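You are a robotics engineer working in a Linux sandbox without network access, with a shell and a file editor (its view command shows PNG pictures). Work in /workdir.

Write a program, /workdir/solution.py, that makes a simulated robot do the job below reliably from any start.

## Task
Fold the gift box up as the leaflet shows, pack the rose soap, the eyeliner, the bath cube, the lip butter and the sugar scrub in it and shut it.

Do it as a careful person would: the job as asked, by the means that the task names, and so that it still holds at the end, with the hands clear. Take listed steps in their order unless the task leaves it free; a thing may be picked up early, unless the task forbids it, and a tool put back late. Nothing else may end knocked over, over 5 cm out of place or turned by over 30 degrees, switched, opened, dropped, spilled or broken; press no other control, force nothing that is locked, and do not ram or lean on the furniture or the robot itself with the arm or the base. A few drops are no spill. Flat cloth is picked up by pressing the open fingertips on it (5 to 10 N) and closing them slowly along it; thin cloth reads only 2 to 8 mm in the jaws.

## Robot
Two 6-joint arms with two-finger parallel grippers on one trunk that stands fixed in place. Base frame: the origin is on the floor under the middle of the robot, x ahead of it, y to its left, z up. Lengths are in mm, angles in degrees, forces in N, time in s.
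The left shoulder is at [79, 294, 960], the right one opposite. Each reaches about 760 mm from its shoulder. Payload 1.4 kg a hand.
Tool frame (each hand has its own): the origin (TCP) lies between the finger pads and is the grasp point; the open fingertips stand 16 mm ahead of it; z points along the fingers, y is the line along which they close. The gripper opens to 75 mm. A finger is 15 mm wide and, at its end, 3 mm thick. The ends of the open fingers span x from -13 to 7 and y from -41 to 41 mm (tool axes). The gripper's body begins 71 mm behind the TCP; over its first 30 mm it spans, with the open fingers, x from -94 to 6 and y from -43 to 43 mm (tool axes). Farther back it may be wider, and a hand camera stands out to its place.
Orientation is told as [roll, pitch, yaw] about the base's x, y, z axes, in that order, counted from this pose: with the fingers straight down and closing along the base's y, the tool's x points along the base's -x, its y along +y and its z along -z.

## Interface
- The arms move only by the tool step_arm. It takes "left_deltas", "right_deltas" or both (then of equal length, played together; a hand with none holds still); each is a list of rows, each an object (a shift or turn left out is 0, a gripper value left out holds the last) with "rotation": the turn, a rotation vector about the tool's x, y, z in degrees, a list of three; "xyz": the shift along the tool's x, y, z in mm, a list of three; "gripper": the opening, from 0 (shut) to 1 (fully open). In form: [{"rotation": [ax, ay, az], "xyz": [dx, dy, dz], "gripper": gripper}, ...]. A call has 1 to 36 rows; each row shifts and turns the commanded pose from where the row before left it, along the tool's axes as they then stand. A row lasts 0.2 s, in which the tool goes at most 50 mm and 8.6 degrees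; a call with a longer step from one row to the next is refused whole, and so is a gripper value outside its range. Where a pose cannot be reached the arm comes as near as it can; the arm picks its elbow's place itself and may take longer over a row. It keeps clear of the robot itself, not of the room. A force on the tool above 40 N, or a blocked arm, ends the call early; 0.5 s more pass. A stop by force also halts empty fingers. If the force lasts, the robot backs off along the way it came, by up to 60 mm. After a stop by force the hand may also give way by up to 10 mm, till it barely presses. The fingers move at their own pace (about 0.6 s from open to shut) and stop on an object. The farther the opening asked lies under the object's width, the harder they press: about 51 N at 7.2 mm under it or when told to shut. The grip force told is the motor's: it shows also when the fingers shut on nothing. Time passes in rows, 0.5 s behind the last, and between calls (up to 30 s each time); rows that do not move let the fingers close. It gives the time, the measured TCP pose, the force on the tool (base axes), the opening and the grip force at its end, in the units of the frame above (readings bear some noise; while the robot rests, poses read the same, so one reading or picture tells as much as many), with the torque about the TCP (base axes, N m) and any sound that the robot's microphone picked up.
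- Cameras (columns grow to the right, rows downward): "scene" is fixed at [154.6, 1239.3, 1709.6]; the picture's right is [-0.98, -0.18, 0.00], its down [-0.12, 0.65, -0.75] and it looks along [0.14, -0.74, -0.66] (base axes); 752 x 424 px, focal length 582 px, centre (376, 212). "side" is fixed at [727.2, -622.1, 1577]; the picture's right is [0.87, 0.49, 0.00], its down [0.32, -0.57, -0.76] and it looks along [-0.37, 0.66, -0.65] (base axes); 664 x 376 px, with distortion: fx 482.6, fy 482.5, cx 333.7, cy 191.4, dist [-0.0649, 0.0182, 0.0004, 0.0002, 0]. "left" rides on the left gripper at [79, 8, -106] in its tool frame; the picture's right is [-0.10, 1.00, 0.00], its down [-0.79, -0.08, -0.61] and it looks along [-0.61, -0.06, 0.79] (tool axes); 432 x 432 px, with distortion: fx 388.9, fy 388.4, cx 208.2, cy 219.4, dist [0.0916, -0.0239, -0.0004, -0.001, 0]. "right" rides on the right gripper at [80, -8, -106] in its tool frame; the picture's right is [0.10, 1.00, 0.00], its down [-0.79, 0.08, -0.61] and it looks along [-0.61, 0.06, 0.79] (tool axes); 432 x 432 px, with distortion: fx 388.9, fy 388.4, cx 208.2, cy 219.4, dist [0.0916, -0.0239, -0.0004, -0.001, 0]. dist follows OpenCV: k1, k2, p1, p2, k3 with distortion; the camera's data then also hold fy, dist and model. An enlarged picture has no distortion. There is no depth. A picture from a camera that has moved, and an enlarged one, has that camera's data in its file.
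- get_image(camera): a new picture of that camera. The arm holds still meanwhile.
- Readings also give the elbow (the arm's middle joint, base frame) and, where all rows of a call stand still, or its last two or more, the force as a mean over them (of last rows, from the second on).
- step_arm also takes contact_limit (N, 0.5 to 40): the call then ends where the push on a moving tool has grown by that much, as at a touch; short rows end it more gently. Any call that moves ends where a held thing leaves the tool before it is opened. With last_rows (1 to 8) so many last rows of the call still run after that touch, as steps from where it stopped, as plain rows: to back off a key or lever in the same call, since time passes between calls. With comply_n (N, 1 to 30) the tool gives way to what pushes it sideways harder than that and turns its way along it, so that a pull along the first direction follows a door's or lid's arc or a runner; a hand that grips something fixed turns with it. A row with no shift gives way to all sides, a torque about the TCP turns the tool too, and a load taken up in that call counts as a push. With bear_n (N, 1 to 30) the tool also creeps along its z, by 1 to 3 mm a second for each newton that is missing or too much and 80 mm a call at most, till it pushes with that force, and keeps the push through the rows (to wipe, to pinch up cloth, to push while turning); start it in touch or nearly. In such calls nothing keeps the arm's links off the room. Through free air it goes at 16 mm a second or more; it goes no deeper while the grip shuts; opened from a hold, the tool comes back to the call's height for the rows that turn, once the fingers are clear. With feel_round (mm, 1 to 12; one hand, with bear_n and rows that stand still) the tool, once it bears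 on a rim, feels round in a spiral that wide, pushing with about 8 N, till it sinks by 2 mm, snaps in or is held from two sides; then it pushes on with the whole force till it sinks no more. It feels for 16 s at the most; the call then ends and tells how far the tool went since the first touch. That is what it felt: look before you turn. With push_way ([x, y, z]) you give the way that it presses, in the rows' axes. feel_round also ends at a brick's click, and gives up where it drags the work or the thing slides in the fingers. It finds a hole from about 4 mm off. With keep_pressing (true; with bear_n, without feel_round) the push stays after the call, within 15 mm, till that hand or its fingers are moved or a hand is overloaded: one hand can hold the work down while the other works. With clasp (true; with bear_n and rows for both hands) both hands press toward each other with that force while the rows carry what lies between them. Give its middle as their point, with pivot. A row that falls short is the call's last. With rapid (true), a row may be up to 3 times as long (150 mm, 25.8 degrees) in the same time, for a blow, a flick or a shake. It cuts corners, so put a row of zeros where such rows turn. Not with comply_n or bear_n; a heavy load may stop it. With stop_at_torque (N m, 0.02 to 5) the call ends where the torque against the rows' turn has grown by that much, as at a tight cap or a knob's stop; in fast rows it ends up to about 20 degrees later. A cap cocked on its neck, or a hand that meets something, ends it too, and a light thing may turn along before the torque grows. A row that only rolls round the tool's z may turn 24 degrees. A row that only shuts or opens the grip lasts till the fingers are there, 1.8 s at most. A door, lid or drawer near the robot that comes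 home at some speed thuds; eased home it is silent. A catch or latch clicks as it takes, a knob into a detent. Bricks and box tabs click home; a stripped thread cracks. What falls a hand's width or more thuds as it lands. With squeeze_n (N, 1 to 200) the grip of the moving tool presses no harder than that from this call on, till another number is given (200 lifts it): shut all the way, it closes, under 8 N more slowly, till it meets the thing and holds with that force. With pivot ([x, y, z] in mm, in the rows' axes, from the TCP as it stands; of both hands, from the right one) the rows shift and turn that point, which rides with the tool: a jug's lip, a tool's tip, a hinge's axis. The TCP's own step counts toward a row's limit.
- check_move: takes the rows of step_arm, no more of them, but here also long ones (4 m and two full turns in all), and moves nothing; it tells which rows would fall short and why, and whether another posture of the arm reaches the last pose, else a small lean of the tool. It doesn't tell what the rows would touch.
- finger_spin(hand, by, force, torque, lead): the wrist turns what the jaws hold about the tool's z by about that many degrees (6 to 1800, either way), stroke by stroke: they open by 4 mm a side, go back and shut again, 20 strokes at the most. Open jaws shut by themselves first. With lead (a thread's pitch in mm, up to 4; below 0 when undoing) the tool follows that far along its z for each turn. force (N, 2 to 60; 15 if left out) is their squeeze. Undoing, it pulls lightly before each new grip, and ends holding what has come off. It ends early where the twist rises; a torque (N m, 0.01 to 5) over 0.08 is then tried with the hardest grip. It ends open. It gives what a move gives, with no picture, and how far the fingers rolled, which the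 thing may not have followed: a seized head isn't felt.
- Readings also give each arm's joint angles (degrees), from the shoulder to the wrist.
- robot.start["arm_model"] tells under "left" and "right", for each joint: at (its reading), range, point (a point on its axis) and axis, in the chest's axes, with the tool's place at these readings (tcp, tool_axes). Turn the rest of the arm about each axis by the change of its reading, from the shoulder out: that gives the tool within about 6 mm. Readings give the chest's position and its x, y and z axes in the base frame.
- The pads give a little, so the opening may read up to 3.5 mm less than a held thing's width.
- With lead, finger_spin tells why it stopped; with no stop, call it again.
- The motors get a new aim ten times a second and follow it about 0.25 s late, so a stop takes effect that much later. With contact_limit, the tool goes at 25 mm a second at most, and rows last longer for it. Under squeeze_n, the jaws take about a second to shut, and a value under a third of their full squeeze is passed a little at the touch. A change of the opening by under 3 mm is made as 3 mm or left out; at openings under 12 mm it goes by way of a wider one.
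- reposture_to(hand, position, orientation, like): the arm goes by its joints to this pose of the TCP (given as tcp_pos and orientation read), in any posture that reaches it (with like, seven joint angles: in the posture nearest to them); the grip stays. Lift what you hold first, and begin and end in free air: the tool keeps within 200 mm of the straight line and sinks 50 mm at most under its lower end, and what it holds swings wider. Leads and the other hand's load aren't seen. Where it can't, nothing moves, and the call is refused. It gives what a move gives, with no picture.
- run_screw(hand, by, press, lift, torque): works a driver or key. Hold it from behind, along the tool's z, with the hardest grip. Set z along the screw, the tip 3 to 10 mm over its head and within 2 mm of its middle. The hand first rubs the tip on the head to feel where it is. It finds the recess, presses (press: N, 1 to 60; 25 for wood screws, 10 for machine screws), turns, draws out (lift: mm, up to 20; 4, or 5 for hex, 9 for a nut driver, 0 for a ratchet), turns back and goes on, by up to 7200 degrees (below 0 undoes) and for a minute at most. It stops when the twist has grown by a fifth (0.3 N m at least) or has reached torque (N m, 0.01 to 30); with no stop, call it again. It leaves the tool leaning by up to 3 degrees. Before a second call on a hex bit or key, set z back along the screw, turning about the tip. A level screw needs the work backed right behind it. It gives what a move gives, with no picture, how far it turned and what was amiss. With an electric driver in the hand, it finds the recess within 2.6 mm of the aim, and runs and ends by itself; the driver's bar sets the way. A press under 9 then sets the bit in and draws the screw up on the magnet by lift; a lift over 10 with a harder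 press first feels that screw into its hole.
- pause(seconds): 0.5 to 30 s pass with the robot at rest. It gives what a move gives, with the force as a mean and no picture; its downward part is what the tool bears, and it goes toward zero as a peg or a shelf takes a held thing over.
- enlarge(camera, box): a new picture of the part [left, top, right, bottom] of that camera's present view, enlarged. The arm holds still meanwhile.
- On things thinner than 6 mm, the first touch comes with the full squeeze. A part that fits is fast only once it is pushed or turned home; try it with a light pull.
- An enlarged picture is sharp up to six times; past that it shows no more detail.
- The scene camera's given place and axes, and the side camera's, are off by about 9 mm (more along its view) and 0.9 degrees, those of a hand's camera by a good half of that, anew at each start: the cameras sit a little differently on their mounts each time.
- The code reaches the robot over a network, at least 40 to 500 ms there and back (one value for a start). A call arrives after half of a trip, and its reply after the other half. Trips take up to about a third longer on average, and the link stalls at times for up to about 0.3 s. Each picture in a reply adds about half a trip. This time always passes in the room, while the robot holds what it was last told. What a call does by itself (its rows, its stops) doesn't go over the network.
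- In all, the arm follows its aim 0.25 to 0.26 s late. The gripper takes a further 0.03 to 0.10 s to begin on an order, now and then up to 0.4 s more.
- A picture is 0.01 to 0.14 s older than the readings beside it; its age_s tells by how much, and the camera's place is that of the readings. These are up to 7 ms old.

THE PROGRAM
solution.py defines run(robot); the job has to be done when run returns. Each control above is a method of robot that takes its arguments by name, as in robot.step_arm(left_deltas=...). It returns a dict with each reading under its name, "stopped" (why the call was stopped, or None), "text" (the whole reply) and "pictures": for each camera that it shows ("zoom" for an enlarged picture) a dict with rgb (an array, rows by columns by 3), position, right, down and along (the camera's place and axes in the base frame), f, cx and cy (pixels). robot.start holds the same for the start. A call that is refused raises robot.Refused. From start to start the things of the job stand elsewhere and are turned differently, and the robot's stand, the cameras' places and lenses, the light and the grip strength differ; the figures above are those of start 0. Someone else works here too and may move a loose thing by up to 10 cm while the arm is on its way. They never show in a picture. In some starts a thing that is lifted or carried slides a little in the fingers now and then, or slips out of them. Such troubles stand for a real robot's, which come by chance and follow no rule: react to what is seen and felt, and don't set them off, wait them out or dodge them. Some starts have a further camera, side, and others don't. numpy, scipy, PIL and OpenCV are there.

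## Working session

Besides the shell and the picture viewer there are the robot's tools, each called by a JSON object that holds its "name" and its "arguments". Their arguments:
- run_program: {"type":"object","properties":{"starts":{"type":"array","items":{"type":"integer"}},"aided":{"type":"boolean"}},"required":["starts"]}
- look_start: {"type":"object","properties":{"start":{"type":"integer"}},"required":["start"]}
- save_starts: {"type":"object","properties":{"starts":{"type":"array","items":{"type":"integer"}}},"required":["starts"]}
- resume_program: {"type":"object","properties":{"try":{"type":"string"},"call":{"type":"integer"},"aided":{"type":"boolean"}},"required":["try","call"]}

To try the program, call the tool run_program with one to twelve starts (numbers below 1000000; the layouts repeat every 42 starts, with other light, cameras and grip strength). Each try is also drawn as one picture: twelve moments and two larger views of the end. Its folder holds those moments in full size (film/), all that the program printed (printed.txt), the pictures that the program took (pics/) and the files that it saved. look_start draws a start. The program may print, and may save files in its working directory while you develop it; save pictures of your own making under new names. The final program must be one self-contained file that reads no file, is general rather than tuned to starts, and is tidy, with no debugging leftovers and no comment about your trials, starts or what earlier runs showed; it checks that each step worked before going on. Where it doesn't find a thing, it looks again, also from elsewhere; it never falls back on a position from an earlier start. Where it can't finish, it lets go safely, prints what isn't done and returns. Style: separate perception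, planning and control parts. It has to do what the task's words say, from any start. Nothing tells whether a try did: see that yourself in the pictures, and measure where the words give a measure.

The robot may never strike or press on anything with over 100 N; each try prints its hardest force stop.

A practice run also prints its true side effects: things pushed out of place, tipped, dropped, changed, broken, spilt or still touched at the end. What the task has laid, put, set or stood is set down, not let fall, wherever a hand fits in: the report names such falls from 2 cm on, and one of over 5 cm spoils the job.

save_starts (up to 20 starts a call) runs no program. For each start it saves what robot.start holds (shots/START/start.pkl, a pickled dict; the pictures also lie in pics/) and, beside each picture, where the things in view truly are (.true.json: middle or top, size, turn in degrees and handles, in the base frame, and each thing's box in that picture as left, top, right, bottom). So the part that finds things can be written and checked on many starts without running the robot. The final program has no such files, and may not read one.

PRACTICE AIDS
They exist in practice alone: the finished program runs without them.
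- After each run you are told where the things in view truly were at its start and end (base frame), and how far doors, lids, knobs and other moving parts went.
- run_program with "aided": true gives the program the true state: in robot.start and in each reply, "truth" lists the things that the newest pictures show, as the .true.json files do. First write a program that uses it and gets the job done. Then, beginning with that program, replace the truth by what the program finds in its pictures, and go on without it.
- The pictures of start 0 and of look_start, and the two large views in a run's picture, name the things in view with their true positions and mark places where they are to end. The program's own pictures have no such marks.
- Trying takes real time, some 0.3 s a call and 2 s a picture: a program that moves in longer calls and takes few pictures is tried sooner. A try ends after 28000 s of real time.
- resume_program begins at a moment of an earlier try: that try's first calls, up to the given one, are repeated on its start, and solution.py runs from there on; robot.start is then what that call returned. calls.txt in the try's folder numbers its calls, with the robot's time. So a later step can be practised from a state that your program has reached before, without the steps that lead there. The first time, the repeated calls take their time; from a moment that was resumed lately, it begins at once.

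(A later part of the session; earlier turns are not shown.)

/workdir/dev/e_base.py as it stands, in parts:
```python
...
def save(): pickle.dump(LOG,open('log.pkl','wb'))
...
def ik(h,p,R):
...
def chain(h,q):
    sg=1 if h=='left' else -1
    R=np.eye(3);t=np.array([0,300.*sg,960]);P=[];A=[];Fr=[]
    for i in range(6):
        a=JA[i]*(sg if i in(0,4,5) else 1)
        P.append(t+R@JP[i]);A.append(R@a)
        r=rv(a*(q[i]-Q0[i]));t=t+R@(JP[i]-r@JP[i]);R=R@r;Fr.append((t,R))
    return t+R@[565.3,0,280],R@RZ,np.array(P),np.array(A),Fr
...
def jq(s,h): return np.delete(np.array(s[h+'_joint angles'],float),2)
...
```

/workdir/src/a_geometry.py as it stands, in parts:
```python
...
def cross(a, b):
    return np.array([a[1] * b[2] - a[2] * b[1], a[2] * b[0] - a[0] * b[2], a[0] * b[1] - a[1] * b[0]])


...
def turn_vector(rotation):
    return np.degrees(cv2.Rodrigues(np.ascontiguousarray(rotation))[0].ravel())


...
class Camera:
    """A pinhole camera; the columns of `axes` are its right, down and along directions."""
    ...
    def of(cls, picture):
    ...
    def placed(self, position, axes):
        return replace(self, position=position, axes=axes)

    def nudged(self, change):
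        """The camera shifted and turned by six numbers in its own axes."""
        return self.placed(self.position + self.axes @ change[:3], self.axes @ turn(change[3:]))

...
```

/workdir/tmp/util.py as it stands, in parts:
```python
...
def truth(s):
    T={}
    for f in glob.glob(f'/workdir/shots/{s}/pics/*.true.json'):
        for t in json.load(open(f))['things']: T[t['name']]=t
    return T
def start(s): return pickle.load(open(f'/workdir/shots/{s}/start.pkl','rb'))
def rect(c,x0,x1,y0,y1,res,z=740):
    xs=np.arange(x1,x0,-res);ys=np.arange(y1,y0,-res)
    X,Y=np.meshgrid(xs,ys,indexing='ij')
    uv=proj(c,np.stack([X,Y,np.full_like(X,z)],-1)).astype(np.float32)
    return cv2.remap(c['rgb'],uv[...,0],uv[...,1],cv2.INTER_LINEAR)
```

```bash
cd /workdir; cat tmp/e_fit0.py tmp/t1.py tmp/util.py tmp/mont.py dev/e9.py; ls runs; ls runs/022_start18 | head
```

```text
# first edge fitter (flat blank), for the arm error study
exec(open('/workdir/src/a_geometry.py').read());exec(open('/workdir/src/c_box.py').read())
def _samples(sp=5.0):
    O,P,N=[],[],[]
    for i,(n,p) in enumerate(PANELS.items()):
        c=np.mean(p.outline,0)
        lines=[(l,c,1) for l in p.cut]
        if n=='base': lines=[(s+s[:1],np.mean(s,0),-1) for s in SLOTS]
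        for l,c,sg in lines:
            for a,b in zip(l,l[1:]):
                a,b=np.array(a),np.array(b);L=np.linalg.norm(b-a);t=(b-a)/L;nn=np.array([t[1],-t[0]]);nn*=sg*np.sign(nn@(a-c))
                k=max(1,round(L/sp))
                for j in range(k): O.append(i);P.append([*(a+(b-a)*(j+.5)/k),0]);N.append([*nn,0])
    return np.array(O),np.array(P),np.array(N)
OW,SP,SN=_samples()
def fit_cam(rgb,cam,box,rad=(50,30,15,8,4,3),prior=(15,15,15,4,4,4),dbg=False):
    im=rgb.astype(np.float32);R,G,B=im[...,0],im[...,1],im[...,2]
    V=cv2.GaussianBlur(B+1.0*(B-G),(0,0),0.7)
    pink=(((B-G)>0.06*R)&((R-G)>0.14*R)&(R>105)).astype(np.float32)
    dark=cv2.dilate((cv2.blur(R,(5,5))<95).astype(np.uint8)&(cv2.blur(B-0.62*R,(5,5))>0),np.ones((3,3)))
    dark=cv2.dilate(cv2.morphologyEx(dark,cv2.MORPH_OPEN,np.ones((13,13))),np.ones((9,9))).astype(np.float32)
    P=box.carry(OW,SP+[0,0,1.5]);Tn=box.carry(OW,SP+[0,0,1.5]+np.cross(SN,UP));No=box.carry(OW,SP+[0,0,1.5]+SN)
    x=np.zeros(6);W0=np.diag(1/np.array(prior,float)**2)
    for r in np.repeat(rad,2):
        c=cam.nudged(x);p=c.project(P);t=unit(c.project(Tn)-p);n=np.stack([t[:,1],-t[:,0]],1);n*=np.sign(((c.project(No)-p)*n).sum(1))[:,None]
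        s=np.arange(-r-3,r+3.01,1.0 if r>8 else 0.5);q=p[:,None]+n[:,None]*s[:,None]
        v=sample_image(V,q);k=2 if r<=8 else 2
        g=np.zeros_like(v);g[:,k:-k]=(v[:,:-2*k]-v[:,2*k:])/(v[:,:-2*k]+30)
        g*=sample_image(cv2.dilate(pink,np.ones((5,5))),q-2*n[:,None])*(1-sample_image(dark,q))*c.shows(q,3)
        g2=g*np.exp(-.5*(s/r)**2);j=np.clip(g2.argmax(1),1,len(s)-2);i=np.arange(len(j))
        a,b,d=g[i,j-1],g[i,j],g[i,j+1];off=s[j]+(s[1]-s[0])*np.clip(.5*(a-d)/np.minimum(a-2*b+d,-1e-6),-1,1)
        ok=(b>0.15)&(c.depth(P)>30)
        J=np.stack([((cam.nudged(x+e*.01).project(P)-p)*n).sum(1)/.01 for e in np.eye(6)],1)
        dx=np.zeros(6);sg=max(r/4,0.6)
        for it in range(6):
            e=off-J@dx;w=ok/(1+(e/sg)**2)**2/sg**2/3
            H=J.T@(J*w[:,None])+W0;dx=np.linalg.solve(H,J.T@(w*off)-W0@x)
        x=x+dx
    good=ok&(abs(e)<1.5)
    out=dict(x=x,cam=cam.nudged(x),cov=np.linalg.inv(H),n=good.sum(),nok=ok.sum(),rms=np.sqrt(np.mean(e[good]**2)) if good.any() else 9,res=np.where(good,e/np.maximum(((c.project(No)-p)*n).sum(1),.05),np.nan))
    if dbg:
        v=rgb.copy()
        for pp,o in zip(cam.project(P),good):
            if cam.shows(pp): cv2.circle(v,tuple(np.round(pp).astype(int)),1,(255,255,0),-1)
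        for pp,o in zip(out['cam'].project(P),good):
            if cam.shows(pp): cv2.circle(v,tuple(np.round(pp).astype(int)),1,(0,255,0) if o else (0,0,255),-1)
        out['img']=v
    return out
def truth_box(T):
    m={'left side':(-107.9,0),'right side':(107.9,0)}
    A,B=[],[]
    for t in T:
        n=t['name'].replace('gift box ','').replace(' wall','').replace('wall ','').replace('lid wing','wing').replace('lid flap','tuck')
        if 'pivot' in t and n in PANELS and n not in('left wing','right wing') and 'ear' not in n: A.append(PANELS[n].hinge);B.append(t['pivot'][:2])
        if t['name']=='gift box': A.append((0,0));B.append(t['centre'][:2]);y0=t['yaw']
    A,B=np.array(A,float),np.array(B,float);a,b=A-A.mean(0),B-B.mean(0)
    yaw=np.degrees(np.arctan2((a[:,0]*b[:,1]-a[:,1]*b[:,0]).sum(),(a*b).sum())) if len(A)>2 else y0
    yaw=np.clip(yaw,y0-.5,y0+.5)
    c=B.mean(0)-turn(UP*yaw)[:2,:2]@A.mean(0)
    return Box.blank(*c,yaw)
exec(open('/workdir/tmp/e_fit0.py').read())
import pickle;from PIL import Image
np.set_printoptions(precision=1,suppress=True,linewidth=200)
ALL={}
for st in (18,28,9):
    S=pickle.load(open(f'/workdir/runs/022_start{st}/snaps.pkl','rb'));ims=[]
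    b0=truth_box(S[0]['truth']);print(st,b0.place)
    for i,s in enumerate(S):
        cam=Camera.of(s['pic']);b=b0 if s['tag'] in('zoom','free') else truth_box(s['truth'])
        o=fit_cam(s['pic']['rgb'],cam,b,dbg=True,rad=(50,30,15,8,4,3) if s['tag']!='zoom' else (15,8,4,3));ims.append(cv2.resize(o.pop('img'),(330,330)));s['fit']={k:v for k,v in o.items() if k!='cam'};s['box']=b.values
        if st==18: print(i,s['h'],s['tag'],o['x'],np.sqrt(np.diag(o['cov'])),o['n'],o['nok'],'%.2f'%o['rms'])
    ALL[st]=S
    if st==18: Image.fromarray(np.vstack([np.hstack(ims[i:i+6]) for i in range(0,30,6)])).save('/workdir/tmp/m.png')
pickle.dump(ALL,open('/workdir/tmp/fits.pkl','wb'))
import json,pickle,glob,numpy as np,cv2
from PIL import Image
def load_pic(png):
    c=json.load(open(png[:-4]+'.json'))
    c={k:(np.array(v) if isinstance(v,list) else v) for k,v in c.items()}
    c['rgb']=np.array(Image.open(png).convert('RGB'))
    return c
def proj(c,P):
    P=np.asarray(P,float)-c['position']
    z=P@c['along'];x=P@c['right']/z;y=P@c['down']/z
    if 'dist' in c:
        k1,k2,p1,p2,k3=c['dist'];r2=x*x+y*y
        g=1+k1*r2+k2*r2**2+k3*r2**3
        x,y=x*g+2*p1*x*y+p2*(r2+2*x*x),y*g+p1*(r2+2*y*y)+2*p2*x*y
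    return np.stack([c['f']*x+c['cx'],c.get('fy',c['f'])*y+c['cy']],-1)
def truth(s):
    T={}
    for f in glob.glob(f'/workdir/shots/{s}/pics/*.true.json'):
        for t in json.load(open(f))['things']: T[t['name']]=t
    return T
def start(s): return pickle.load(open(f'/workdir/shots/{s}/start.pkl','rb'))
def rect(c,x0,x1,y0,y1,res,z=740):
    xs=np.arange(x1,x0,-res);ys=np.arange(y1,y0,-res)
    X,Y=np.meshgrid(xs,ys,indexing='ij')
    uv=proj(c,np.stack([X,Y,np.full_like(X,z)],-1)).astype(np.float32)
    return cv2.remap(c['rgb'],uv[...,0],uv[...,1],cv2.INTER_LINEAR)
import sys
from PIL import Image, ImageDraw
def mont(files, out, cols, scale=1.0, labels=None):
    ims=[Image.open(f).convert('RGB') for f in files]
    w=max(i.width for i in ims); h=max(i.height for i in ims)
    w=int(w*scale);h=int(h*scale)
    rows=(len(ims)+cols-1)//cols
    M=Image.new('RGB',(w*cols,h*rows))
    for k,i in enumerate(ims):
        i=i.resize((int(i.width*scale),int(i.height*scale)),Image.LANCZOS)
        d=ImageDraw.Draw(i); d.text((3,3),labels[k] if labels else '/'.join(files[k].split('/')[-3:]),fill=(255,255,0))
        M.paste(i,((k%cols)*w,(k//cols)*h))
    M.save(out)
if __name__=='__main__':
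    mont(sys.argv[4:],sys.argv[1],int(sys.argv[2]),float(sys.argv[3]))
def run(robot):
    b=Bot(robot);rng=np.random.default_rng(int(abs(b.r['left_tcp_pos'][0])));S=[]
    def snap(h,tag):
        r=b.call('get_image',camera=h);S.append(dict(h=h,tag=tag,pic=r['pictures'][h],st=dict(LOG[-1]['state']),cmd=b.cmd[h],truth=r.get('truth')))
    def park(h):
        sg=1 if h=='left' else -1
        jmove(b,h,np.array([130,600.*sg,1000]),rpy([0,0,60*sg]),z=950)
    try:
        W,B=box(b);park('right');park('left')
        for cam in ('scene','side'):
            if cam in b.cams:
                r=zoom(b,cam,W(0,75,0),640);S.append(dict(h=cam,tag='zoom',pic=r['pictures']['zoom'],truth=r['truth']))
        for h,N in (('right',9),('left',16)):
            k=0
            while k<N:
                R=rv([*rng.uniform(-35,35,2),0])@rpy([0,0,rng.uniform(-150,150)])
                look=R@[-.61,0,.79]
                T=W(rng.choice([-80,80]),rng.choice([-130,110,250] if h=='left' else [-130]),0)
                if look[2]>-.6: continue
                c=T-look*rng.uniform(190,300);p=c-R@[79,0,-106]
                if margin(h,p,R)<10 or p[2]<815 or p[0]<270 or (p-200*R[:,2])[0]<240 or max(p[0],c[0])>530 or c[0]<200 or margin(h,[p[0],p[1],max(p[2],860)],R)<5: continue
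                jmove(b,h,p,R,grip=rng.choice([0,1]).item());snap(h,'free');k+=1
            if h=='right': park(h)
        h='left'
        for yaw,th,ax in ((-90,0,(0,1,0)),(-90,-35,(0,1,0)),(0,35,(1,0,0))):
            P=W(55,-105,0)*[1,1,0]+[0,0,743];R=rv(np.array(ax)*th)@rpy([0,0,yaw])
            jmove(b,h,tip(P+[0,0,12],R),R,grip=0);snap(h,'above')
            b.go(h,tip(P-[0,0,3],R),n=3);snap(h,'touch')
            for F in ([0,0,-12],[0,0,-25],[6,0,-25],[-6,0,-25],[0,6,-25],[0,-6,-25]):
                b.go(h,*ffp(h,P,R,F),n=3);snap(h,'load');S[-1]['F']=F
            b.go(h,tip(P,R),R,n=3);b.go(h,tip(P+[0,0,12],R),R,n=2);snap(h,'above')
    finally:
        pickle.dump(S,open('snaps.pkl','wb'));save()
004_start3
005_start9
006_start2
007_start9
008_start9
009_start9
010_start9
011_start9
012_start38
013_start38
014_start38
015_start38
016_start9
017_start18
018_start18
019_start18
020_start9
021_start18
022_start18
022_start28
022_start9
calls.txt
film
film.png
log.pkl
pics
printed.txt
snaps.pkl
solution.py
```

View /workdir/start0/pics/000_scene.png

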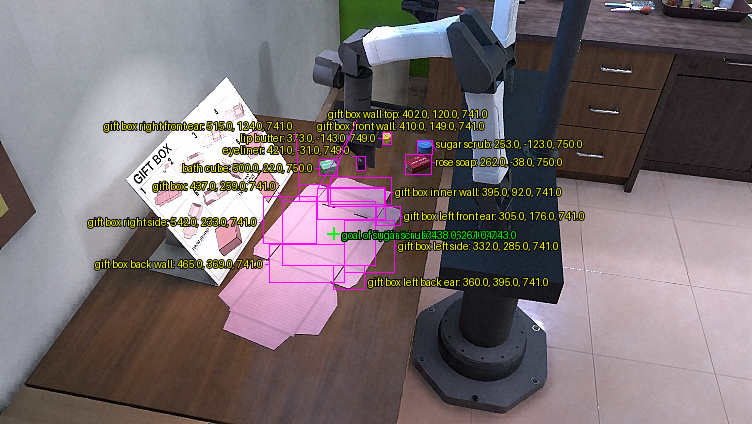

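View /workdir/start0/pics/000_side.png

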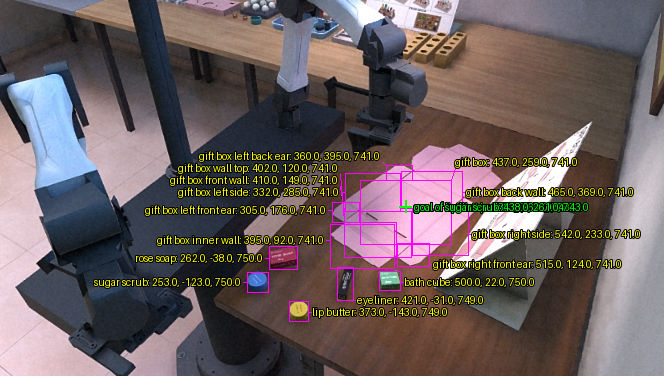

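```bash
cd /workdir; cat > tmp/t2.py <<'E'
exec(open('/workdir/src/a_geometry.py').read())
RESUME=None
exec(open('/workdir/dev/e_base.py').read())
from scipy.optimize import least_squares
ALL=pickle.load(open('/workdir/tmp/fits.pkl','rb'))
# crude masses: link index, point in zero frame, kg
MASS=[(1,[80,0,132],1.3),(2,[200,0,320],1.0),(3,[380,0,350],.46),(4,[420,0,324],.35),(5,[480,0,324],.75)]
def tau(h,q,F=None):
    p,R,P,A,Fr=chain(h,q);t=np.zeros(6)
    for i,pt,m in MASS:
        c=Fr[i][0]+Fr[i][1]@np.array(pt,float)
        for j in range(i+1): t[j]+=A[j]@np.cross(c-P[j],[0,0,-9.81*m])/1000
    tl=np.zeros(6)
    if F is not None:
        tl=np.array([A[j]@np.cross(p+16*R[:,2]-P[j],-np.array(F,float))/1000 for j in range(6)])
    return t,tl
def pred(s,dq,mount):
    h=s['h'];q=jq(s['st'],h);cam=s['cam']
    p,R=chain(h,q)[:2];p2,R2=chain(h,q+dq)[:2]
    D=R2@R.T;c=cam.placed(p2+D@(cam.position-p),D@cam.axes).nudged(mount)
    return np.concatenate([cam.axes.T@(c.position-cam.position),turn_vector(cam.axes.T@c.axes)])
for st,S in ALL.items():
  for h in ('left','right'):
    D=[s for s in S if s['h']==h and s['fit']['n']>40 and s['tag'] in('free',)]
    for s in D:
        s['cam']=Camera.of(s['pic']);s['tau']=tau(h,jq(s['st'],h),s.get('F'))
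        Hm=np.linalg.inv(s['fit']['cov']);H0=Hm-np.diag(1/np.array((15,15,15,4,4,4.))**2)
        s['L']=np.linalg.cholesky(np.linalg.inv(np.linalg.inv(H0+1e-6*np.eye(6))+np.diag([.5,.5,.5,.1,.1,.1])**2)).T
        s['x']=np.linalg.solve(H0+1e-6*np.eye(6),Hm@s['fit']['x'])
    for mode in (0,1,2):
        def f(v):
            r=[s['L']@(pred(s,v[:6]*(mode>0)+(mode>1)*v[12:]*s['tau'][0],v[6:12])-s['x']) for s in D]
            return np.concatenate(r+[v[:6]/3,v[6:12]/([5,5,5,.5,.5,.5] if mode else 100),v[12:]/[.3,.3,.3,3,3,3]])
        o=least_squares(f,np.zeros(18),loss='soft_l1');r=f(o.x)[:-18].reshape(-1,6)
        np.set_printoptions(precision=2)
        print(st,h,len(D),mode,'rms %.2f'%np.sqrt((r**2).mean()),'off',o.x[:6],'mount',o.x[6:12],'flex',o.x[12:])
E
python tmp/t2.py
```

```text
18 left 14 0 rms 8.94 off [0. 0. 0. 0. 0. 0.] mount [ 2.77  1.9  10.57  0.    0.    0.  ] flex [0. 0. 0. 0. 0. 0.]
18 left 14 1 rms 2.18 off [-0.56  0.07  1.33 -2.57 -0.67  3.53] mount [-1.13  1.67  5.71 -0.26  0.54  0.29] flex [0. 0. 0. 0. 0. 0.]
18 left 14 2 rms 1.42 off [-0.52 -3.02  1.19 -1.6  -0.68  3.58] mount [-0.03 -1.14 10.36 -0.19  0.36  0.17] flex [0.   0.22 0.05 0.86 1.21 0.  ]
18 right 8 0 rms 13.22 off [0. 0. 0. 0. 0. 0.] mount [ -9.8  -19.09  -0.17   0.     0.     0.  ] flex [0. 0. 0. 0. 0. 0.]
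18 right 8 1 rms 2.06 off [-1.22  2.19 -2.61  4.23  1.32  1.29] mount [ 3.47 -1.59 -2.11 -0.12  0.09  0.05] flex [0. 0. 0. 0. 0. 0.]
18 right 8 2 rms 1.92 off [-1.21  3.65 -2.9   4.15  1.29  1.3 ] mount [ 3.65 -1.32 -2.29 -0.06  0.02 -0.01] flex [-0.   -0.13  0.05  0.62  0.03  0.  ]
28 left 10 0 rms 11.58 off [0. 0. 0. 0. 0. 0.] mount [-0.9  -1.55  4.68  0.    0.    0.  ] flex [0. 0. 0. 0. 0. 0.]
28 left 10 1 rms 2.31 off [-0.31  0.36 -0.92  1.49 -0.79  3.64] mount [ 1.13 -2.72  3.41 -0.59 -0.25 -0.42] flex [0. 0. 0. 0. 0. 0.]
28 left 10 2 rms 1.60 off [-0.53 -0.86 -1.41  2.03 -0.69  3.48] mount [ 1.8  -5.72  6.37 -0.62 -0.07 -0.21] flex [ 0.    0.1   0.03  0.93 -1.32  0.  ]
28 right 7 0 rms 2.57 off [0. 0. 0. 0. 0. 0.] mount [ 5.87 -1.49  3.91  0.    0.    0.  ] flex [0. 0. 0. 0. 0. 0.]
28 right 7 1 rms 1.04 off [-0.53  0.06  0.78 -0.53 -0.89 -0.44] mount [ 2.46  0.97  3.69  0.1   0.08 -0.03] flex [0. 0. 0. 0. 0. 0.]
28 right 7 2 rms 0.90 off [-0.49  0.23 -0.56 -0.22 -0.85 -0.37] mount [ 2.04 -0.13  5.39  0.05  0.07 -0.02] flex [ 0.   -0.04  0.27  0.44  0.5   0.  ]
9 left 16 0 rms 8.16 off [0. 0. 0. 0. 0. 0.] mount [-2.71  9.13  3.19  0.    0.    0.  ] flex [0. 0. 0. 0. 0. 0.]
9 left 16 1 rms 1.92 off [-0.33 -0.72  2.69 -4.1  -1.52  1.44] mount [ 0.91  6.94  0.7  -0.17  0.22  0.11] flex [0. 0. 0. 0. 0. 0.]
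9 left 16 2 rms 1.54 off [-0.22 -1.83  0.56 -3.82 -1.38  1.55] mount [ 1.46  6.13  2.43 -0.09  0.13  0.03] flex [-0.    0.1   0.45 -0.48  0.59  0.  ]
9 right 9 0 rms 6.41 off [0. 0. 0. 0. 0. 0.] mount [ 1.3  -0.25 -6.31  0.    0.    0.  ] flex [0. 0. 0. 0. 0. 0.]
9 right 9 1 rms 1.31 off [ 0.05 -0.3   1.5  -2.53 -0.32  1.44] mount [-1.9  -1.62 -7.68 -0.62  0.16  0.23] flex [0. 0. 0. 0. 0. 0.]
9 right 9 2 rms 1.16 off [ 0.14 -1.67  1.15 -2.22 -0.14  1.53] mount [-1.85 -3.28 -5.09 -0.52  0.26  0.32] flex [-0.    0.09  0.07  0.44  1.18  0.  ]
```

```bash
cd /workdir; cat > tmp/t3.py <<'E'
src=open('/workdir/tmp/t2.py').read().split('for st,S in ALL')[0];exec(src)
np.set_printoptions(precision=2)
G=[]
for st,S in ALL.items():
  for h in ('left','right'):
    prev=None;D=[]
    for s in S:
        if s['h']!=h: continue
        q=jq(s['st'],h);s['dir']=np.sign(q-prev) if prev is not None else 0*q;prev=q
        if s['fit']['n']<40: continue
        s['cam']=Camera.of(s['pic']);s['tau']=tau(h,q,s.get('F'))
        s['cq']=ik(h,*s['cmd'])
        Hm=np.linalg.inv(s['fit']['cov']);H0=Hm-np.diag(1/np.array((15,15,15,4,4,4.))**2)
        s['C']=np.linalg.inv(H0+1e-6*np.eye(6))+np.diag([.3,.3,.3,.05,.05,.05])**2
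        s['x']=np.linalg.solve(H0+1e-6*np.eye(6),Hm@s['fit']['x'])
        s['J']=np.stack([pred(s,e*.01,np.zeros(6))/.01 for e in np.eye(6)],1)
        s['eq']=s['cq']-q
        D.append(s)
    G.append(D)
def fit(feats,noise,tags=('free',),show=True):
    nf=6*len(feats);n=nf+12*len(G);A=[];b=[];ld=0
    for g,D in enumerate(G):
        for s in D:
            if s['tag'] not in tags: continue
            C=s['C']+s['J']@np.diag(np.square(noise))@s['J'].T;L=np.linalg.cholesky(np.linalg.inv(C)).T;ld+=np.linalg.slogdet(C)[1]
            a=np.zeros((6,n))
            for k,f in enumerate(feats): a[:,6*k:6*k+6]=s['J']*f(s)
            a[:,nf+12*g:nf+12*g+6]=s['J'];a[:,nf+12*g+6:nf+12*g+12]=np.eye(6)
            A.append(L@a);b.append(L@s['x'])
    P=np.concatenate([np.ones(nf)*3]+[[.7,1.5,1.5,2.5,1.5,2.5,3,3,3,.4,.4,.4]]*len(G))
    A0=np.array(A);b0=np.array(b);w=np.ones(len(b0))
    for it in range(8):
        A=np.vstack([(A0*w[:,None,None]).reshape(-1,n),np.diag(1/P)]);b=np.concatenate([(b0*w[:,None]).ravel(),np.zeros(n)])
        x=np.linalg.lstsq(A,b,rcond=None)[0];r2=((A0@x-b0)**2).sum(1);w=np.sqrt(11/(5+r2))
    sd=np.sqrt(np.diag(np.linalg.inv(A.T@A)))
    nll=(11*np.log(1+r2/5)).sum()+ld+((x/P)**2).sum()+np.linalg.slogdet(A.T@A*P*P[:,None])[1]
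    if show:
        print('nll %.0f med chi %.1f'%(nll,np.median(r2)),'noise',noise)
        for k in range(len(feats)): print('   f',k,x[6*k:6*k+6],'+-',sd[6*k:6*k+6])
    return nll,x
from scipy.optimize import minimize
def best(feats,**k):
    o=minimize(lambda v:fit(feats,np.exp(v),show=False,**k)[0],np.log([.1,.1,.1,.3,.3,.3]),method='Powell',options=dict(xtol=.1,ftol=.003,maxfev=200));return fit(feats,np.exp(o.x),**k)
if __name__=='__main__':
  best([])
  best([lambda s:s['tau'][0]])
  best([lambda s:s['tau'][0],lambda s:s['dir']])
  nll,x=best([lambda s:s['tau'][0],lambda s:s['dir'],lambda s:np.tanh(s['tau'][0]/.05)])
  print(x[18:].reshape(-1,12))
  best([lambda s:s['tau'][0],lambda s:s['eq']])
E
time python tmp/t3.py
```

```text
nll 801 med chi 5.7 noise [0.17 0.05 0.18 0.13 0.27 0.  ]
nll 802 med chi 4.7 noise [0.18 0.08 0.16 0.   0.28 0.  ]
   f 0 [-0.    0.03  0.22  0.38  0.67  0.  ] +- [3.   0.02 0.07 0.12 0.24 3.  ]
nll 844 med chi 4.8 noise [0.19 0.06 0.16 0.   0.28 0.  ]
   f 0 [-0.    0.02  0.22  0.44  0.59  0.  ] +- [3.   0.02 0.08 0.12 0.29 3.  ]
   f 1 [-0.01  0.   -0.03  0.06  0.03 -0.09] +- [0.03 0.03 0.03 0.03 0.06 0.03]
nll 863 med chi 4.7 noise [0.19 0.07 0.16 0.   0.27 0.  ]
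   f 0 [-0.    0.02  0.24  0.38  0.43 -0.  ] +- [3.   0.02 0.09 0.18 0.51 3.  ]
   f 1 [-0.01  0.   -0.03  0.06  0.03 -0.09] +- [0.03 0.03 0.03 0.03 0.06 0.03]
   f 2 [ 0.   -0.45 -0.48  0.03  0.05 -0.  ] +- [3.   0.65 0.73 0.06 0.11 3.  ]
[[-0.65 -0.22  0.91 -2.31 -0.79  3.55 -0.53  1.12  7.74 -0.2   0.52  0.33]
 [-1.32  1.52 -2.53  3.88  1.26  1.12  2.74 -0.8   1.04  0.13  0.24  0.09]
 [-0.3   0.13 -1.41  1.52 -0.83  3.78  1.52 -2.98  5.89 -0.44 -0.22 -0.38]
 [-0.43  0.15 -0.03 -0.24 -0.76 -0.27  1.68  0.26  4.51  0.1   0.2   0.05]
 [-0.18 -1.1   2.02 -3.73 -1.36  1.6   1.03  4.83  3.57  0.    0.24  0.1 ]
 [ 0.17 -0.58  0.93 -2.36 -0.12  1.57 -1.63 -3.07 -5.12 -0.57  0.29  0.36]]
nll 832 med chi 5.1 noise [0.17 0.09 0.16 0.   0.23 0.  ]
   f 0 [-0.    0.03  0.21  0.38  0.48 -0.  ] +- [3.   0.02 0.08 0.12 0.25 3.  ]
   f 1 [-0.34 -0.08 -0.04 -0.01 -0.14 -0.3 ] +- [0.24 0.11 0.11 0.11 0.15 0.12]
real	0m13.103s
user	0m25.352s
sys	0m0.196s
```

```bash
cd /workdir; cat > tmp/t4.py <<'E'
src=open('/workdir/tmp/t3.py').read().split("if __name__")[0];exec(src)
for D in G[::2]:
    for s in D:
        if s['tag']!='free':
            h=s['h'];q=jq(s['st'],h);p,R=chain(h,q)[:2]
            print(s['tag'],s.get('F'),'Fread',s['st'][h+'_wrist_force'],'tipread',(p+16*R[:,2]).round(1),'eq',s['eq'].round(1),'n',s['fit']['n'],'x',s['fit']['x'].round(1))
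    break
T=('free','above','touch','load')
best([lambda s:s['tau'][0],lambda s:s['tau'][1]],tags=T)
best([lambda s:s['tau'][0]+s['tau'][1]],tags=T)
best([lambda s:s['tau'][0]+s['tau'][1],lambda s:np.tanh((s['tau'][0]+s['tau'][1])/.1)],tags=T)
best([lambda s:s['eq']],tags=T)
E
time python tmp/t4.py
```

```text
above None Fread [0.6, -0.4, 0.8] tipread [453.3  38.9 756. ] eq [ 0.  -0.4  1.  -0.7  0.  -0.1] n 52 x [-9.8 -2.9 11.5 -0.8  2.5 -2.7]
touch None Fread [4.3, -3.3, 8.7] tipread [451.9  38.9 744.2] eq [-0.1  0.4  0.2 -0.6  0.  -0.1] n 47 x [-9.8 -2.9 10.5 -0.8  2.6 -2.6]
load [0, 0, -12] Fread [1.4, -1.7, 14.8] tipread [450.6  38.4 742.4] eq [-0.2  1.2 -0.2 -0.4 -2.3 -0.2] n 48 x [-9.  -2.1  9.2 -0.6  2.9 -2.5]
load [0, 0, -25] Fread [-1.1, 0.8, 24.9] tipread [448.4  39.4 739.8] eq [-0.2  1.6  0.6 -1.9 -4.7 -0.1] n 44 x [-8.1 -0.6  7.3 -0.8  3.3 -2.2]
load [6, 0, -25] Fread [-2.6, -2.6, 25.2] tipread [452.1  39.6 741. ] eq [-0.4  1.7  0.2 -4.8 -1.3 -1.3] n 47 x [-9.6  1.2  9.1 -0.3  2.7 -2.6]
load [-6, 0, -25] Fread [4.3, 2.0, 24.8] tipread [444.1  38.8 739. ] eq [ 0.1  2.   0.4  1.4 -7.5  1.2] n 45 x [-4.9 -1.1  6.1 -0.8  3.6 -2. ]
load [0, 6, -25] Fread [-1.9, -4.3, 24.0] tipread [448.4  43.2 739.5] eq [-0.5  2.   0.2  0.9 -0.4 -0.1] n 46 x [-7.6  1.6  9.3 -1.2  3.2 -1.9]
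load [0, -6, -25] Fread [2.7, 4.3, 25.9] tipread [448.1  35.  740.6] eq [ 0.3  1.4  1.  -4.8 -8.4  0.3] n 45 x [-8.1 -2.8  5.  -0.1  3.3 -2.6]
above None Fread [-0.5, 0.3, -0.4] tipread [449.8  39.6 753. ] eq [-0.2  0.2 -0.9  0.5  0.   0. ] n 50 x [-9.3 -4.4 10.9 -0.7  2.6 -2.8]
above None Fread [-1.7, 1.3, 1.2] tipread [451.8  38.2 755.7] eq [-0.1  0.2 -0.1 -0.   0.2  0. ] n 61 x [-8.  -3.   6.1 -1.6  1.8 -3.6]
touch None Fread [-1.8, 0.7, 7.0] tipread [452.7  39.6 745. ] eq [-0.3  0.7 -0.6  0.5 -1.   0. ] n 60 x [-9.8 -2.2  7.1 -1.6  2.5 -3.1]
load [0, 0, -12] Fread [-2.0, 1.8, 15.3] tipread [451.1  38.4 742.8] eq [-0.2  1.1 -0.1  3.4 -6.4  1.7] n 62 x [-7.2 -2.   4.7 -1.3  2.6 -3. ]
load [0, 0, -25] Fread [-1.7, 1.4, 26.9] tipread [445.9  40.9 736.8] eq [ -0.1   1.8  -0.    5.5 -12.5   3.4] n 61 x [-2.5 -0.   3.9 -1.7  3.5 -2.7]
load [6, 0, -25] Fread [-6.2, -0.1, 26.4] tipread [450.3  39.1 740.5] eq [ -0.3   1.8   0.1   3.4 -10.2   2.6] n 62 x [-6.1 -0.7  4.  -1.4  2.7 -2.7]
load [-6, 0, -25] Fread [2.2, 3.0, 28.1] tipread [443.   41.  733.2] eq [  0.3   1.8   0.4   7.4 -14.1   4.5] n 61 x [ 0.7 -0.3  2.1 -1.8  4.  -2.8]
load [0, 6, -25] Fread [-2.8, -3.1, 24.9] tipread [446.6  43.9 736.6] eq [-0.3  1.9  0.4  7.8 -8.   3.7] n 61 x [-2.6  1.5  5.  -2.1  3.5 -2.7]
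load [0, -6, -25] Fread [-3.0, 8.5, 28.0] tipread [446.3  35.4 737.1] eq [  0.4   1.7   0.3   2.3 -15.8   3.9] n 62 x [-3.1 -2.4  1.3 -1.   3.4 -2.9]
above None Fread [0.7, 0.4, -1.0] tipread [451.3  41.1 753.5] eq [-0.1 -0.1 -0.4  0.3 -0.4  0.1] n 61 x [-8.6 -4.8  5.7 -1.4  2.  -3.5]
nll 1055 med chi 4.6 noise [0.15 0.08 0.15 0.1  0.2  0.  ]
   f 0 [-0.    0.03  0.37  0.44  0.8   0.  ] +- [3.   0.01 0.06 0.1  0.18 3.  ]
   f 1 [0.12 0.04 0.06 0.37 0.55 0.33] +- [0.02 0.   0.01 0.04 0.04 0.14]
nll 1046 med chi 4.9 noise [0.15 0.05 0.16 0.16 0.24 0.  ]
   f 0 [0.12 0.04 0.07 0.45 0.57 0.31] +- [0.02 0.   0.01 0.05 0.05 0.14]
nll 1064 med chi 4.5 noise [0.15 0.07 0.16 0.14 0.2  0.  ]
   f 0 [-0.    0.04  0.02  0.23  0.43  0.28] +- [0.11 0.   0.02 0.06 0.05 0.28]
   f 1 [0.27 0.17 0.07 0.16 0.11 0.05] +- [0.22 0.04 0.05 0.05 0.05 0.14]
nll 1081 med chi 5.0 noise [0.13 0.07 0.2  0.24 0.2  0.  ]
   f 0 [-0.74 -0.3  -0.23 -0.16 -0.1  -0.07] +- [0.09 0.02 0.07 0.02 0.01 0.03]
real	0m14.362s
user	0m27.797s
sys	0m0.214s
```

```bash
cd /workdir
python - <<'E'
import sys;sys.path.insert(0,'tmp')
from util import *
T=truth(0)
for k,v in T.items():
    if 'gift box ' not in k or 'tuck' in k: print(k,{a:b for a,b in v.items() if a not in('name','box')})
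print(T['gift box lid'])
E
```

```text
gift box {'centre': [437.0, 259.0, 741.0], 'size': [163.0, 173.0, 3.0], 'yaw': -14.0, 'tilt': 0, 'foot_top_z': [740.0, 743.0]}
rose soap {'centre': [262.0, -38.0, 750.0], 'size': [60.0, 40.0, 20.0], 'yaw': 44.0, 'tilt': 0, 'foot_top_z': [740.0, 760.0]}
eyeliner {'centre': [421.0, -31.0, 749.0], 'size': [75.0, 20.0, 18.0], 'yaw': -74.0, 'tilt': 0, 'foot_top_z': [740.0, 758.0]}
bath cube {'centre': [500.0, 22.0, 750.0], 'size': [40.0, 36.0, 20.0], 'yaw': 36.0, 'tilt': 0, 'foot_top_z': [740.0, 760.0]}
lip butter {'centre': [373.0, -143.0, 749.0], 'size': [38.0, 38.0, 19.0], 'yaw': -49.0, 'tilt': 0, 'foot_top_z': [740.0, 759.0]}
sugar scrub {'centre': [253.0, -123.0, 750.0], 'size': [42.0, 42.0, 20.0], 'yaw': 161.0, 'tilt': 0, 'foot_top_z': [740.0, 760.0]}Traceback (most recent call last):
  File "<stdin>", line 6, in <module>
KeyError: 'gift box lid'
```

```bash
cd /workdir; cat > tmp/t5.py <<'E'
import sys;sys.path.insert(0,'tmp')
from util import *
ims=[]
for s in range(42):
    st=start(s);c={k:(np.array(v) if isinstance(v,list) else v) for k,v in st['pictures']['scene'].items()}
    res=5.
    im=np.ascontiguousarray(rect(c,0,1000,-500,800,res))
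    def px(x,y): return (int((800-y)/res),int((1000-x)/res))
    cv2.circle(im,px(60,-300),int(560/res),(0,255,255),1);cv2.circle(im,px(60,300),int(560/res),(0,255,0),1)
    for k,v in truth(s).items():
        if 'gift box' not in k: cv2.circle(im,px(*v['centre'][:2]),4,(255,255,0),1)
    cv2.putText(im,str(s)+('s' if 'side' in st['pictures'] else ''),(3,14),0,.5,(255,255,0),1)
    ims.append(im)
Image.fromarray(np.vstack([np.hstack(ims[i:i+7]) for i in range(0,42,7)])).save('tmp/m.png')
E
python tmp/t5.py
```

```text
(no output)
```

View /workdir/tmp/m.png

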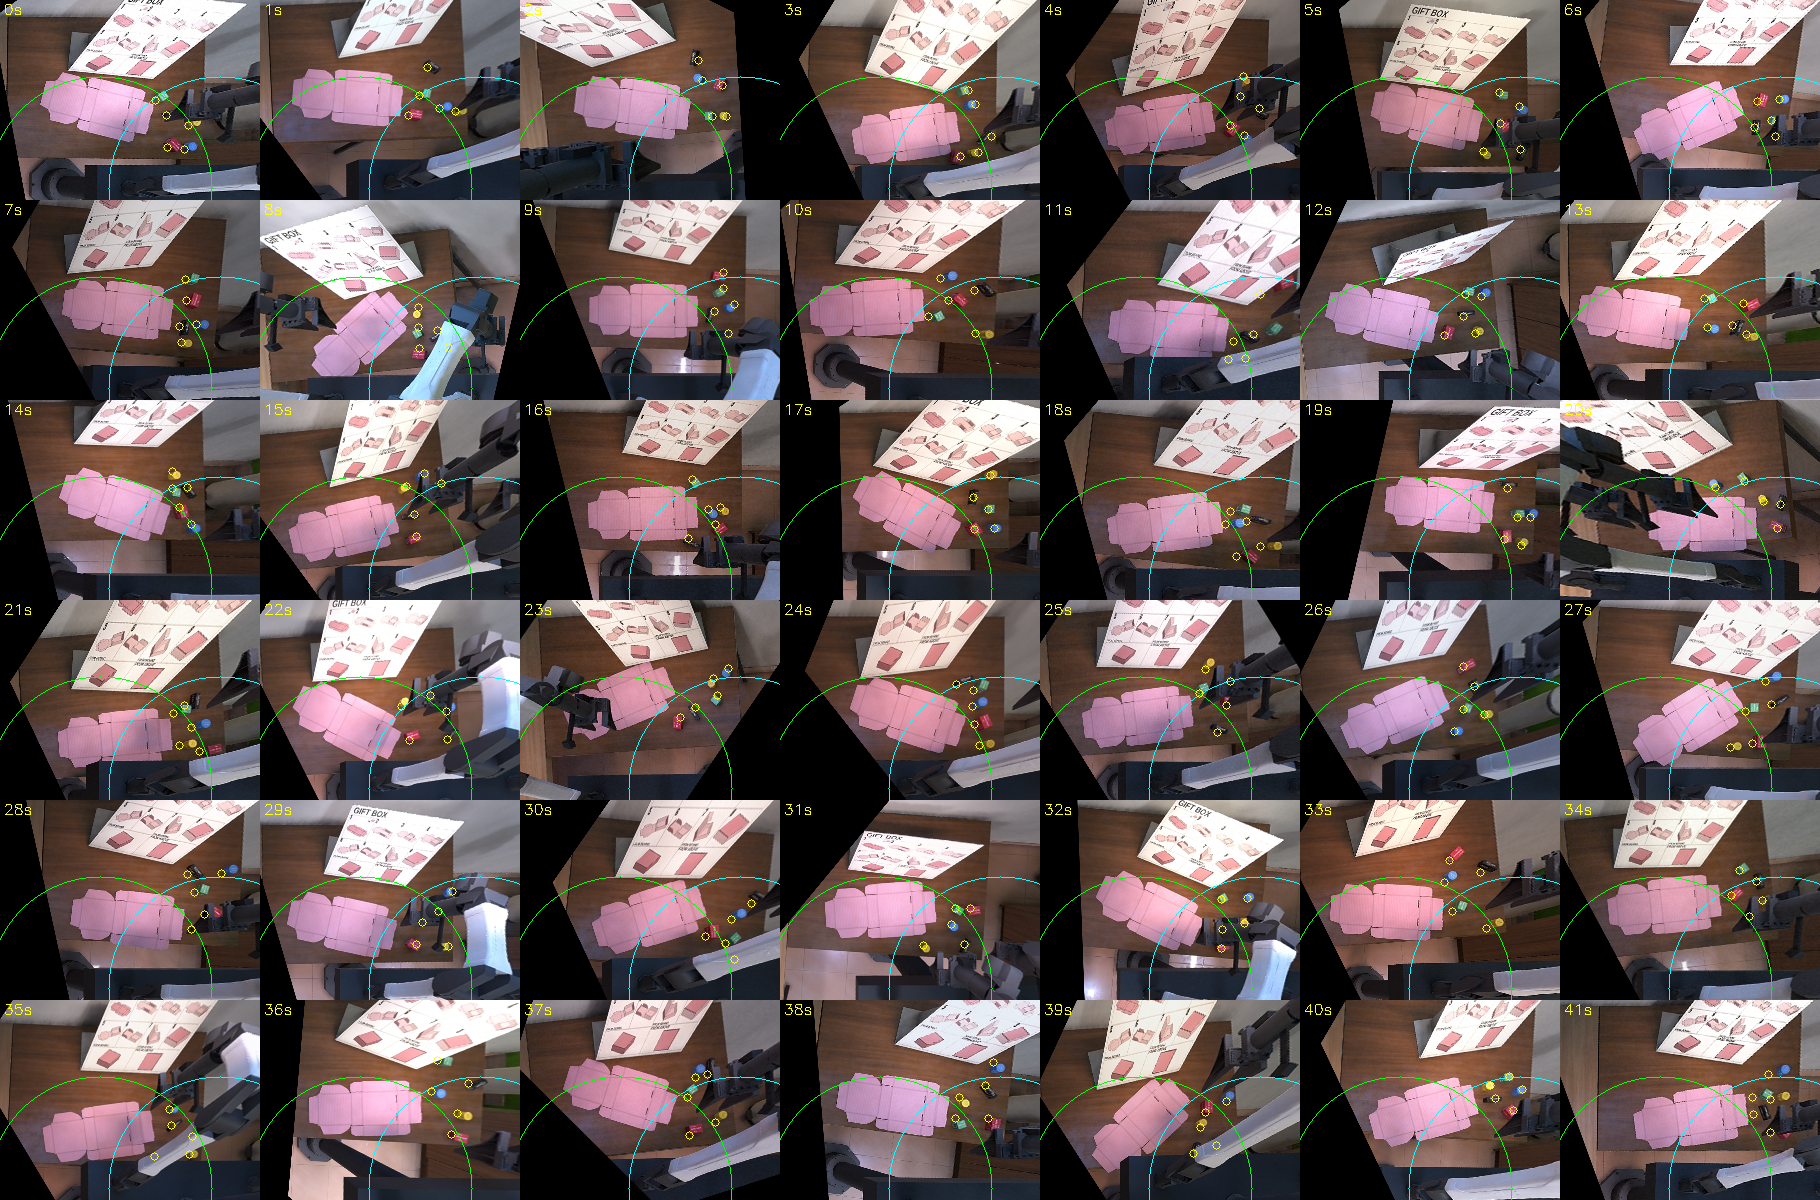

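```bash
cd /workdir; python - <<'E'
import pickle,numpy as np
from PIL import Image
S=pickle.load(open('runs/022_start28/snaps.pkl','rb'))
ims=[s['pic']['rgb'] for s in S if s['tag']=='free']
Image.fromarray(np.vstack([np.hstack([ims[i] for i in r]) for r in ((0,1,2,3),(10,11,12,13))])).save('tmp/m.png')
for s in range(42,46):
    print(s,list(pickle.load(open(f'shots/{s}/start.pkl','rb'))['pictures']))
for s in range(0,46):
    st=pickle.load(open(f'shots/{s}/start.pkl','rb'))
    print(s,np.round(st['pictures']['scene']['position']).astype(int),st['pictures']['scene']['rgb'].shape[:2],round(st['pictures']['scene']['f']),st['pictures']['left']['rgb'].shape[:2],round(st['pictures']['left']['f']),end=' | ')
E
ls runs/018_start18/pics runs/021_start18/pics
```

```text
42 ['scene', 'right', 'left', 'side']
43 ['scene', 'right', 'left', 'side']
44 ['scene', 'right', 'left', 'side']
45 ['scene', 'right', 'left', 'side']
0 [ 155 1239 1710] (424, 752) 582 (432, 432) 389 | 1 [-106 1144 1621] (424, 752) 582 (432, 432) 389 | 2 [ 457 -634 1395] (424, 752) 505 (432, 432) 389 | 3 [  82  711 1400] (424, 752) 424 (432, 432) 389 | 4 [  14  712 1461] (424, 752) 521 (432, 432) 389 | 5 [ 235  701 1602] (424, 752) 439 (432, 432) 389 | 6 [ 229  693 1478] (424, 752) 397 (432, 432) 389 | 7 [ 116  832 1398] (424, 752) 503 (432, 432) 389 | 8 [ 242 -567 1621] (424, 752) 425 (432, 432) 389 | 9 [ 330  542 1600] (424, 752) 392 (432, 432) 389 | 10 [ 335 1006 1387] (424, 752) 415 (432, 432) 389 | 11 [ -18  826 1385] (424, 752) 550 (432, 432) 389 | 12 [ 682  775 1695] (424, 752) 383 (432, 432) 389 | 13 [ 146 1074 1376] (424, 752) 489 (432, 432) 389 | 14 [ 284 1173 1579] (424, 752) 582 (432, 432) 389 | 15 [  40  786 1506] (424, 752) 448 (432, 432) 389 | 16 [ 358  633 1636] (424, 752) 445 (432, 432) 389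 | 17 [ 400  830 1419] (424, 752) 462 (432, 432) 389 | 18 [ 200  821 1370] (424, 752) 432 (432, 432) 389 | 19 [ 585  729 1374] (424, 752) 419 (432, 432) 389 | 20 [  -77 -1357  1690] (424, 752) 582 (432, 432) 389 | 21 [  24  855 1319] (424, 752) 492 (432, 432) 389 | 22 [  62  792 1658] (424, 752) 462 (432, 432) 389 | 23 [ 187 -468 1728] (424, 752) 582 (432, 432) 389 | 24 [ -11  747 1342] (424, 752) 564 (432, 432) 389 | 25 [  98  806 1498] (424, 752) 529 (432, 432) 389 | 26 [ -14  867 1321] (424, 752) 476 (432, 432) 389 | 27 [ 224  740 1462] (424, 752) 406 (432, 432) 389 | 28 [ 257 1072 1637] (424, 752) 582 (432, 432) 389 | 29 [ 236  779 1697] (424, 752) 394 (432, 432) 389 | 30 [  -3  775 1354] (424, 752) 522 (432, 432) 389 | 31 [ 716  594 1618] (424, 752) 443 (432, 432) 389 | 32 [ 404  663 1697] (424, 752) 405 (432, 432) 389 | 33 [ 120  953 1362] (424, 752) 484 (432, 432) 389 | 34 [ 201  770 1521] (424, 752) 420 (432, 432) 389 | 35 [-148  961 1781] (424, 752) 557 (432, 432) 389 | 36 [ 565  940 1347] (424, 752) 452 (432, 432) 389 | 37 [  11  767 1464] (424, 752) 564 (432, 432) 389 | 38 [ 399 1162 1589] (424, 752) 582 (432, 432) 389 | 39 [ -78  790 1403] (424, 752) 456 (432, 432) 389 | 40 [ 142  719 1396] (424, 752) 422 (432, 432) 389 | 41 [   3 1287 1966] (424, 752) 582 (432, 432) 389 | 42 [ 198  882 1586] (424, 752) 535 (432, 432) 389 | 43 [ -37  995 1792] (424, 752) 582 (432, 432) 389 | 44 [  72  711 1472] (424, 752) 496 (432, 432) 389 | 45 [ 225  748 1410] (424, 752) 417 (432, 432) 389 | runs/018_start18/pics:
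029_zoom.json
029_zoom.png
042_zoom.json
042_zoom.pngls: cannot access 'runs/021_start18/pics': No such file or directory
```

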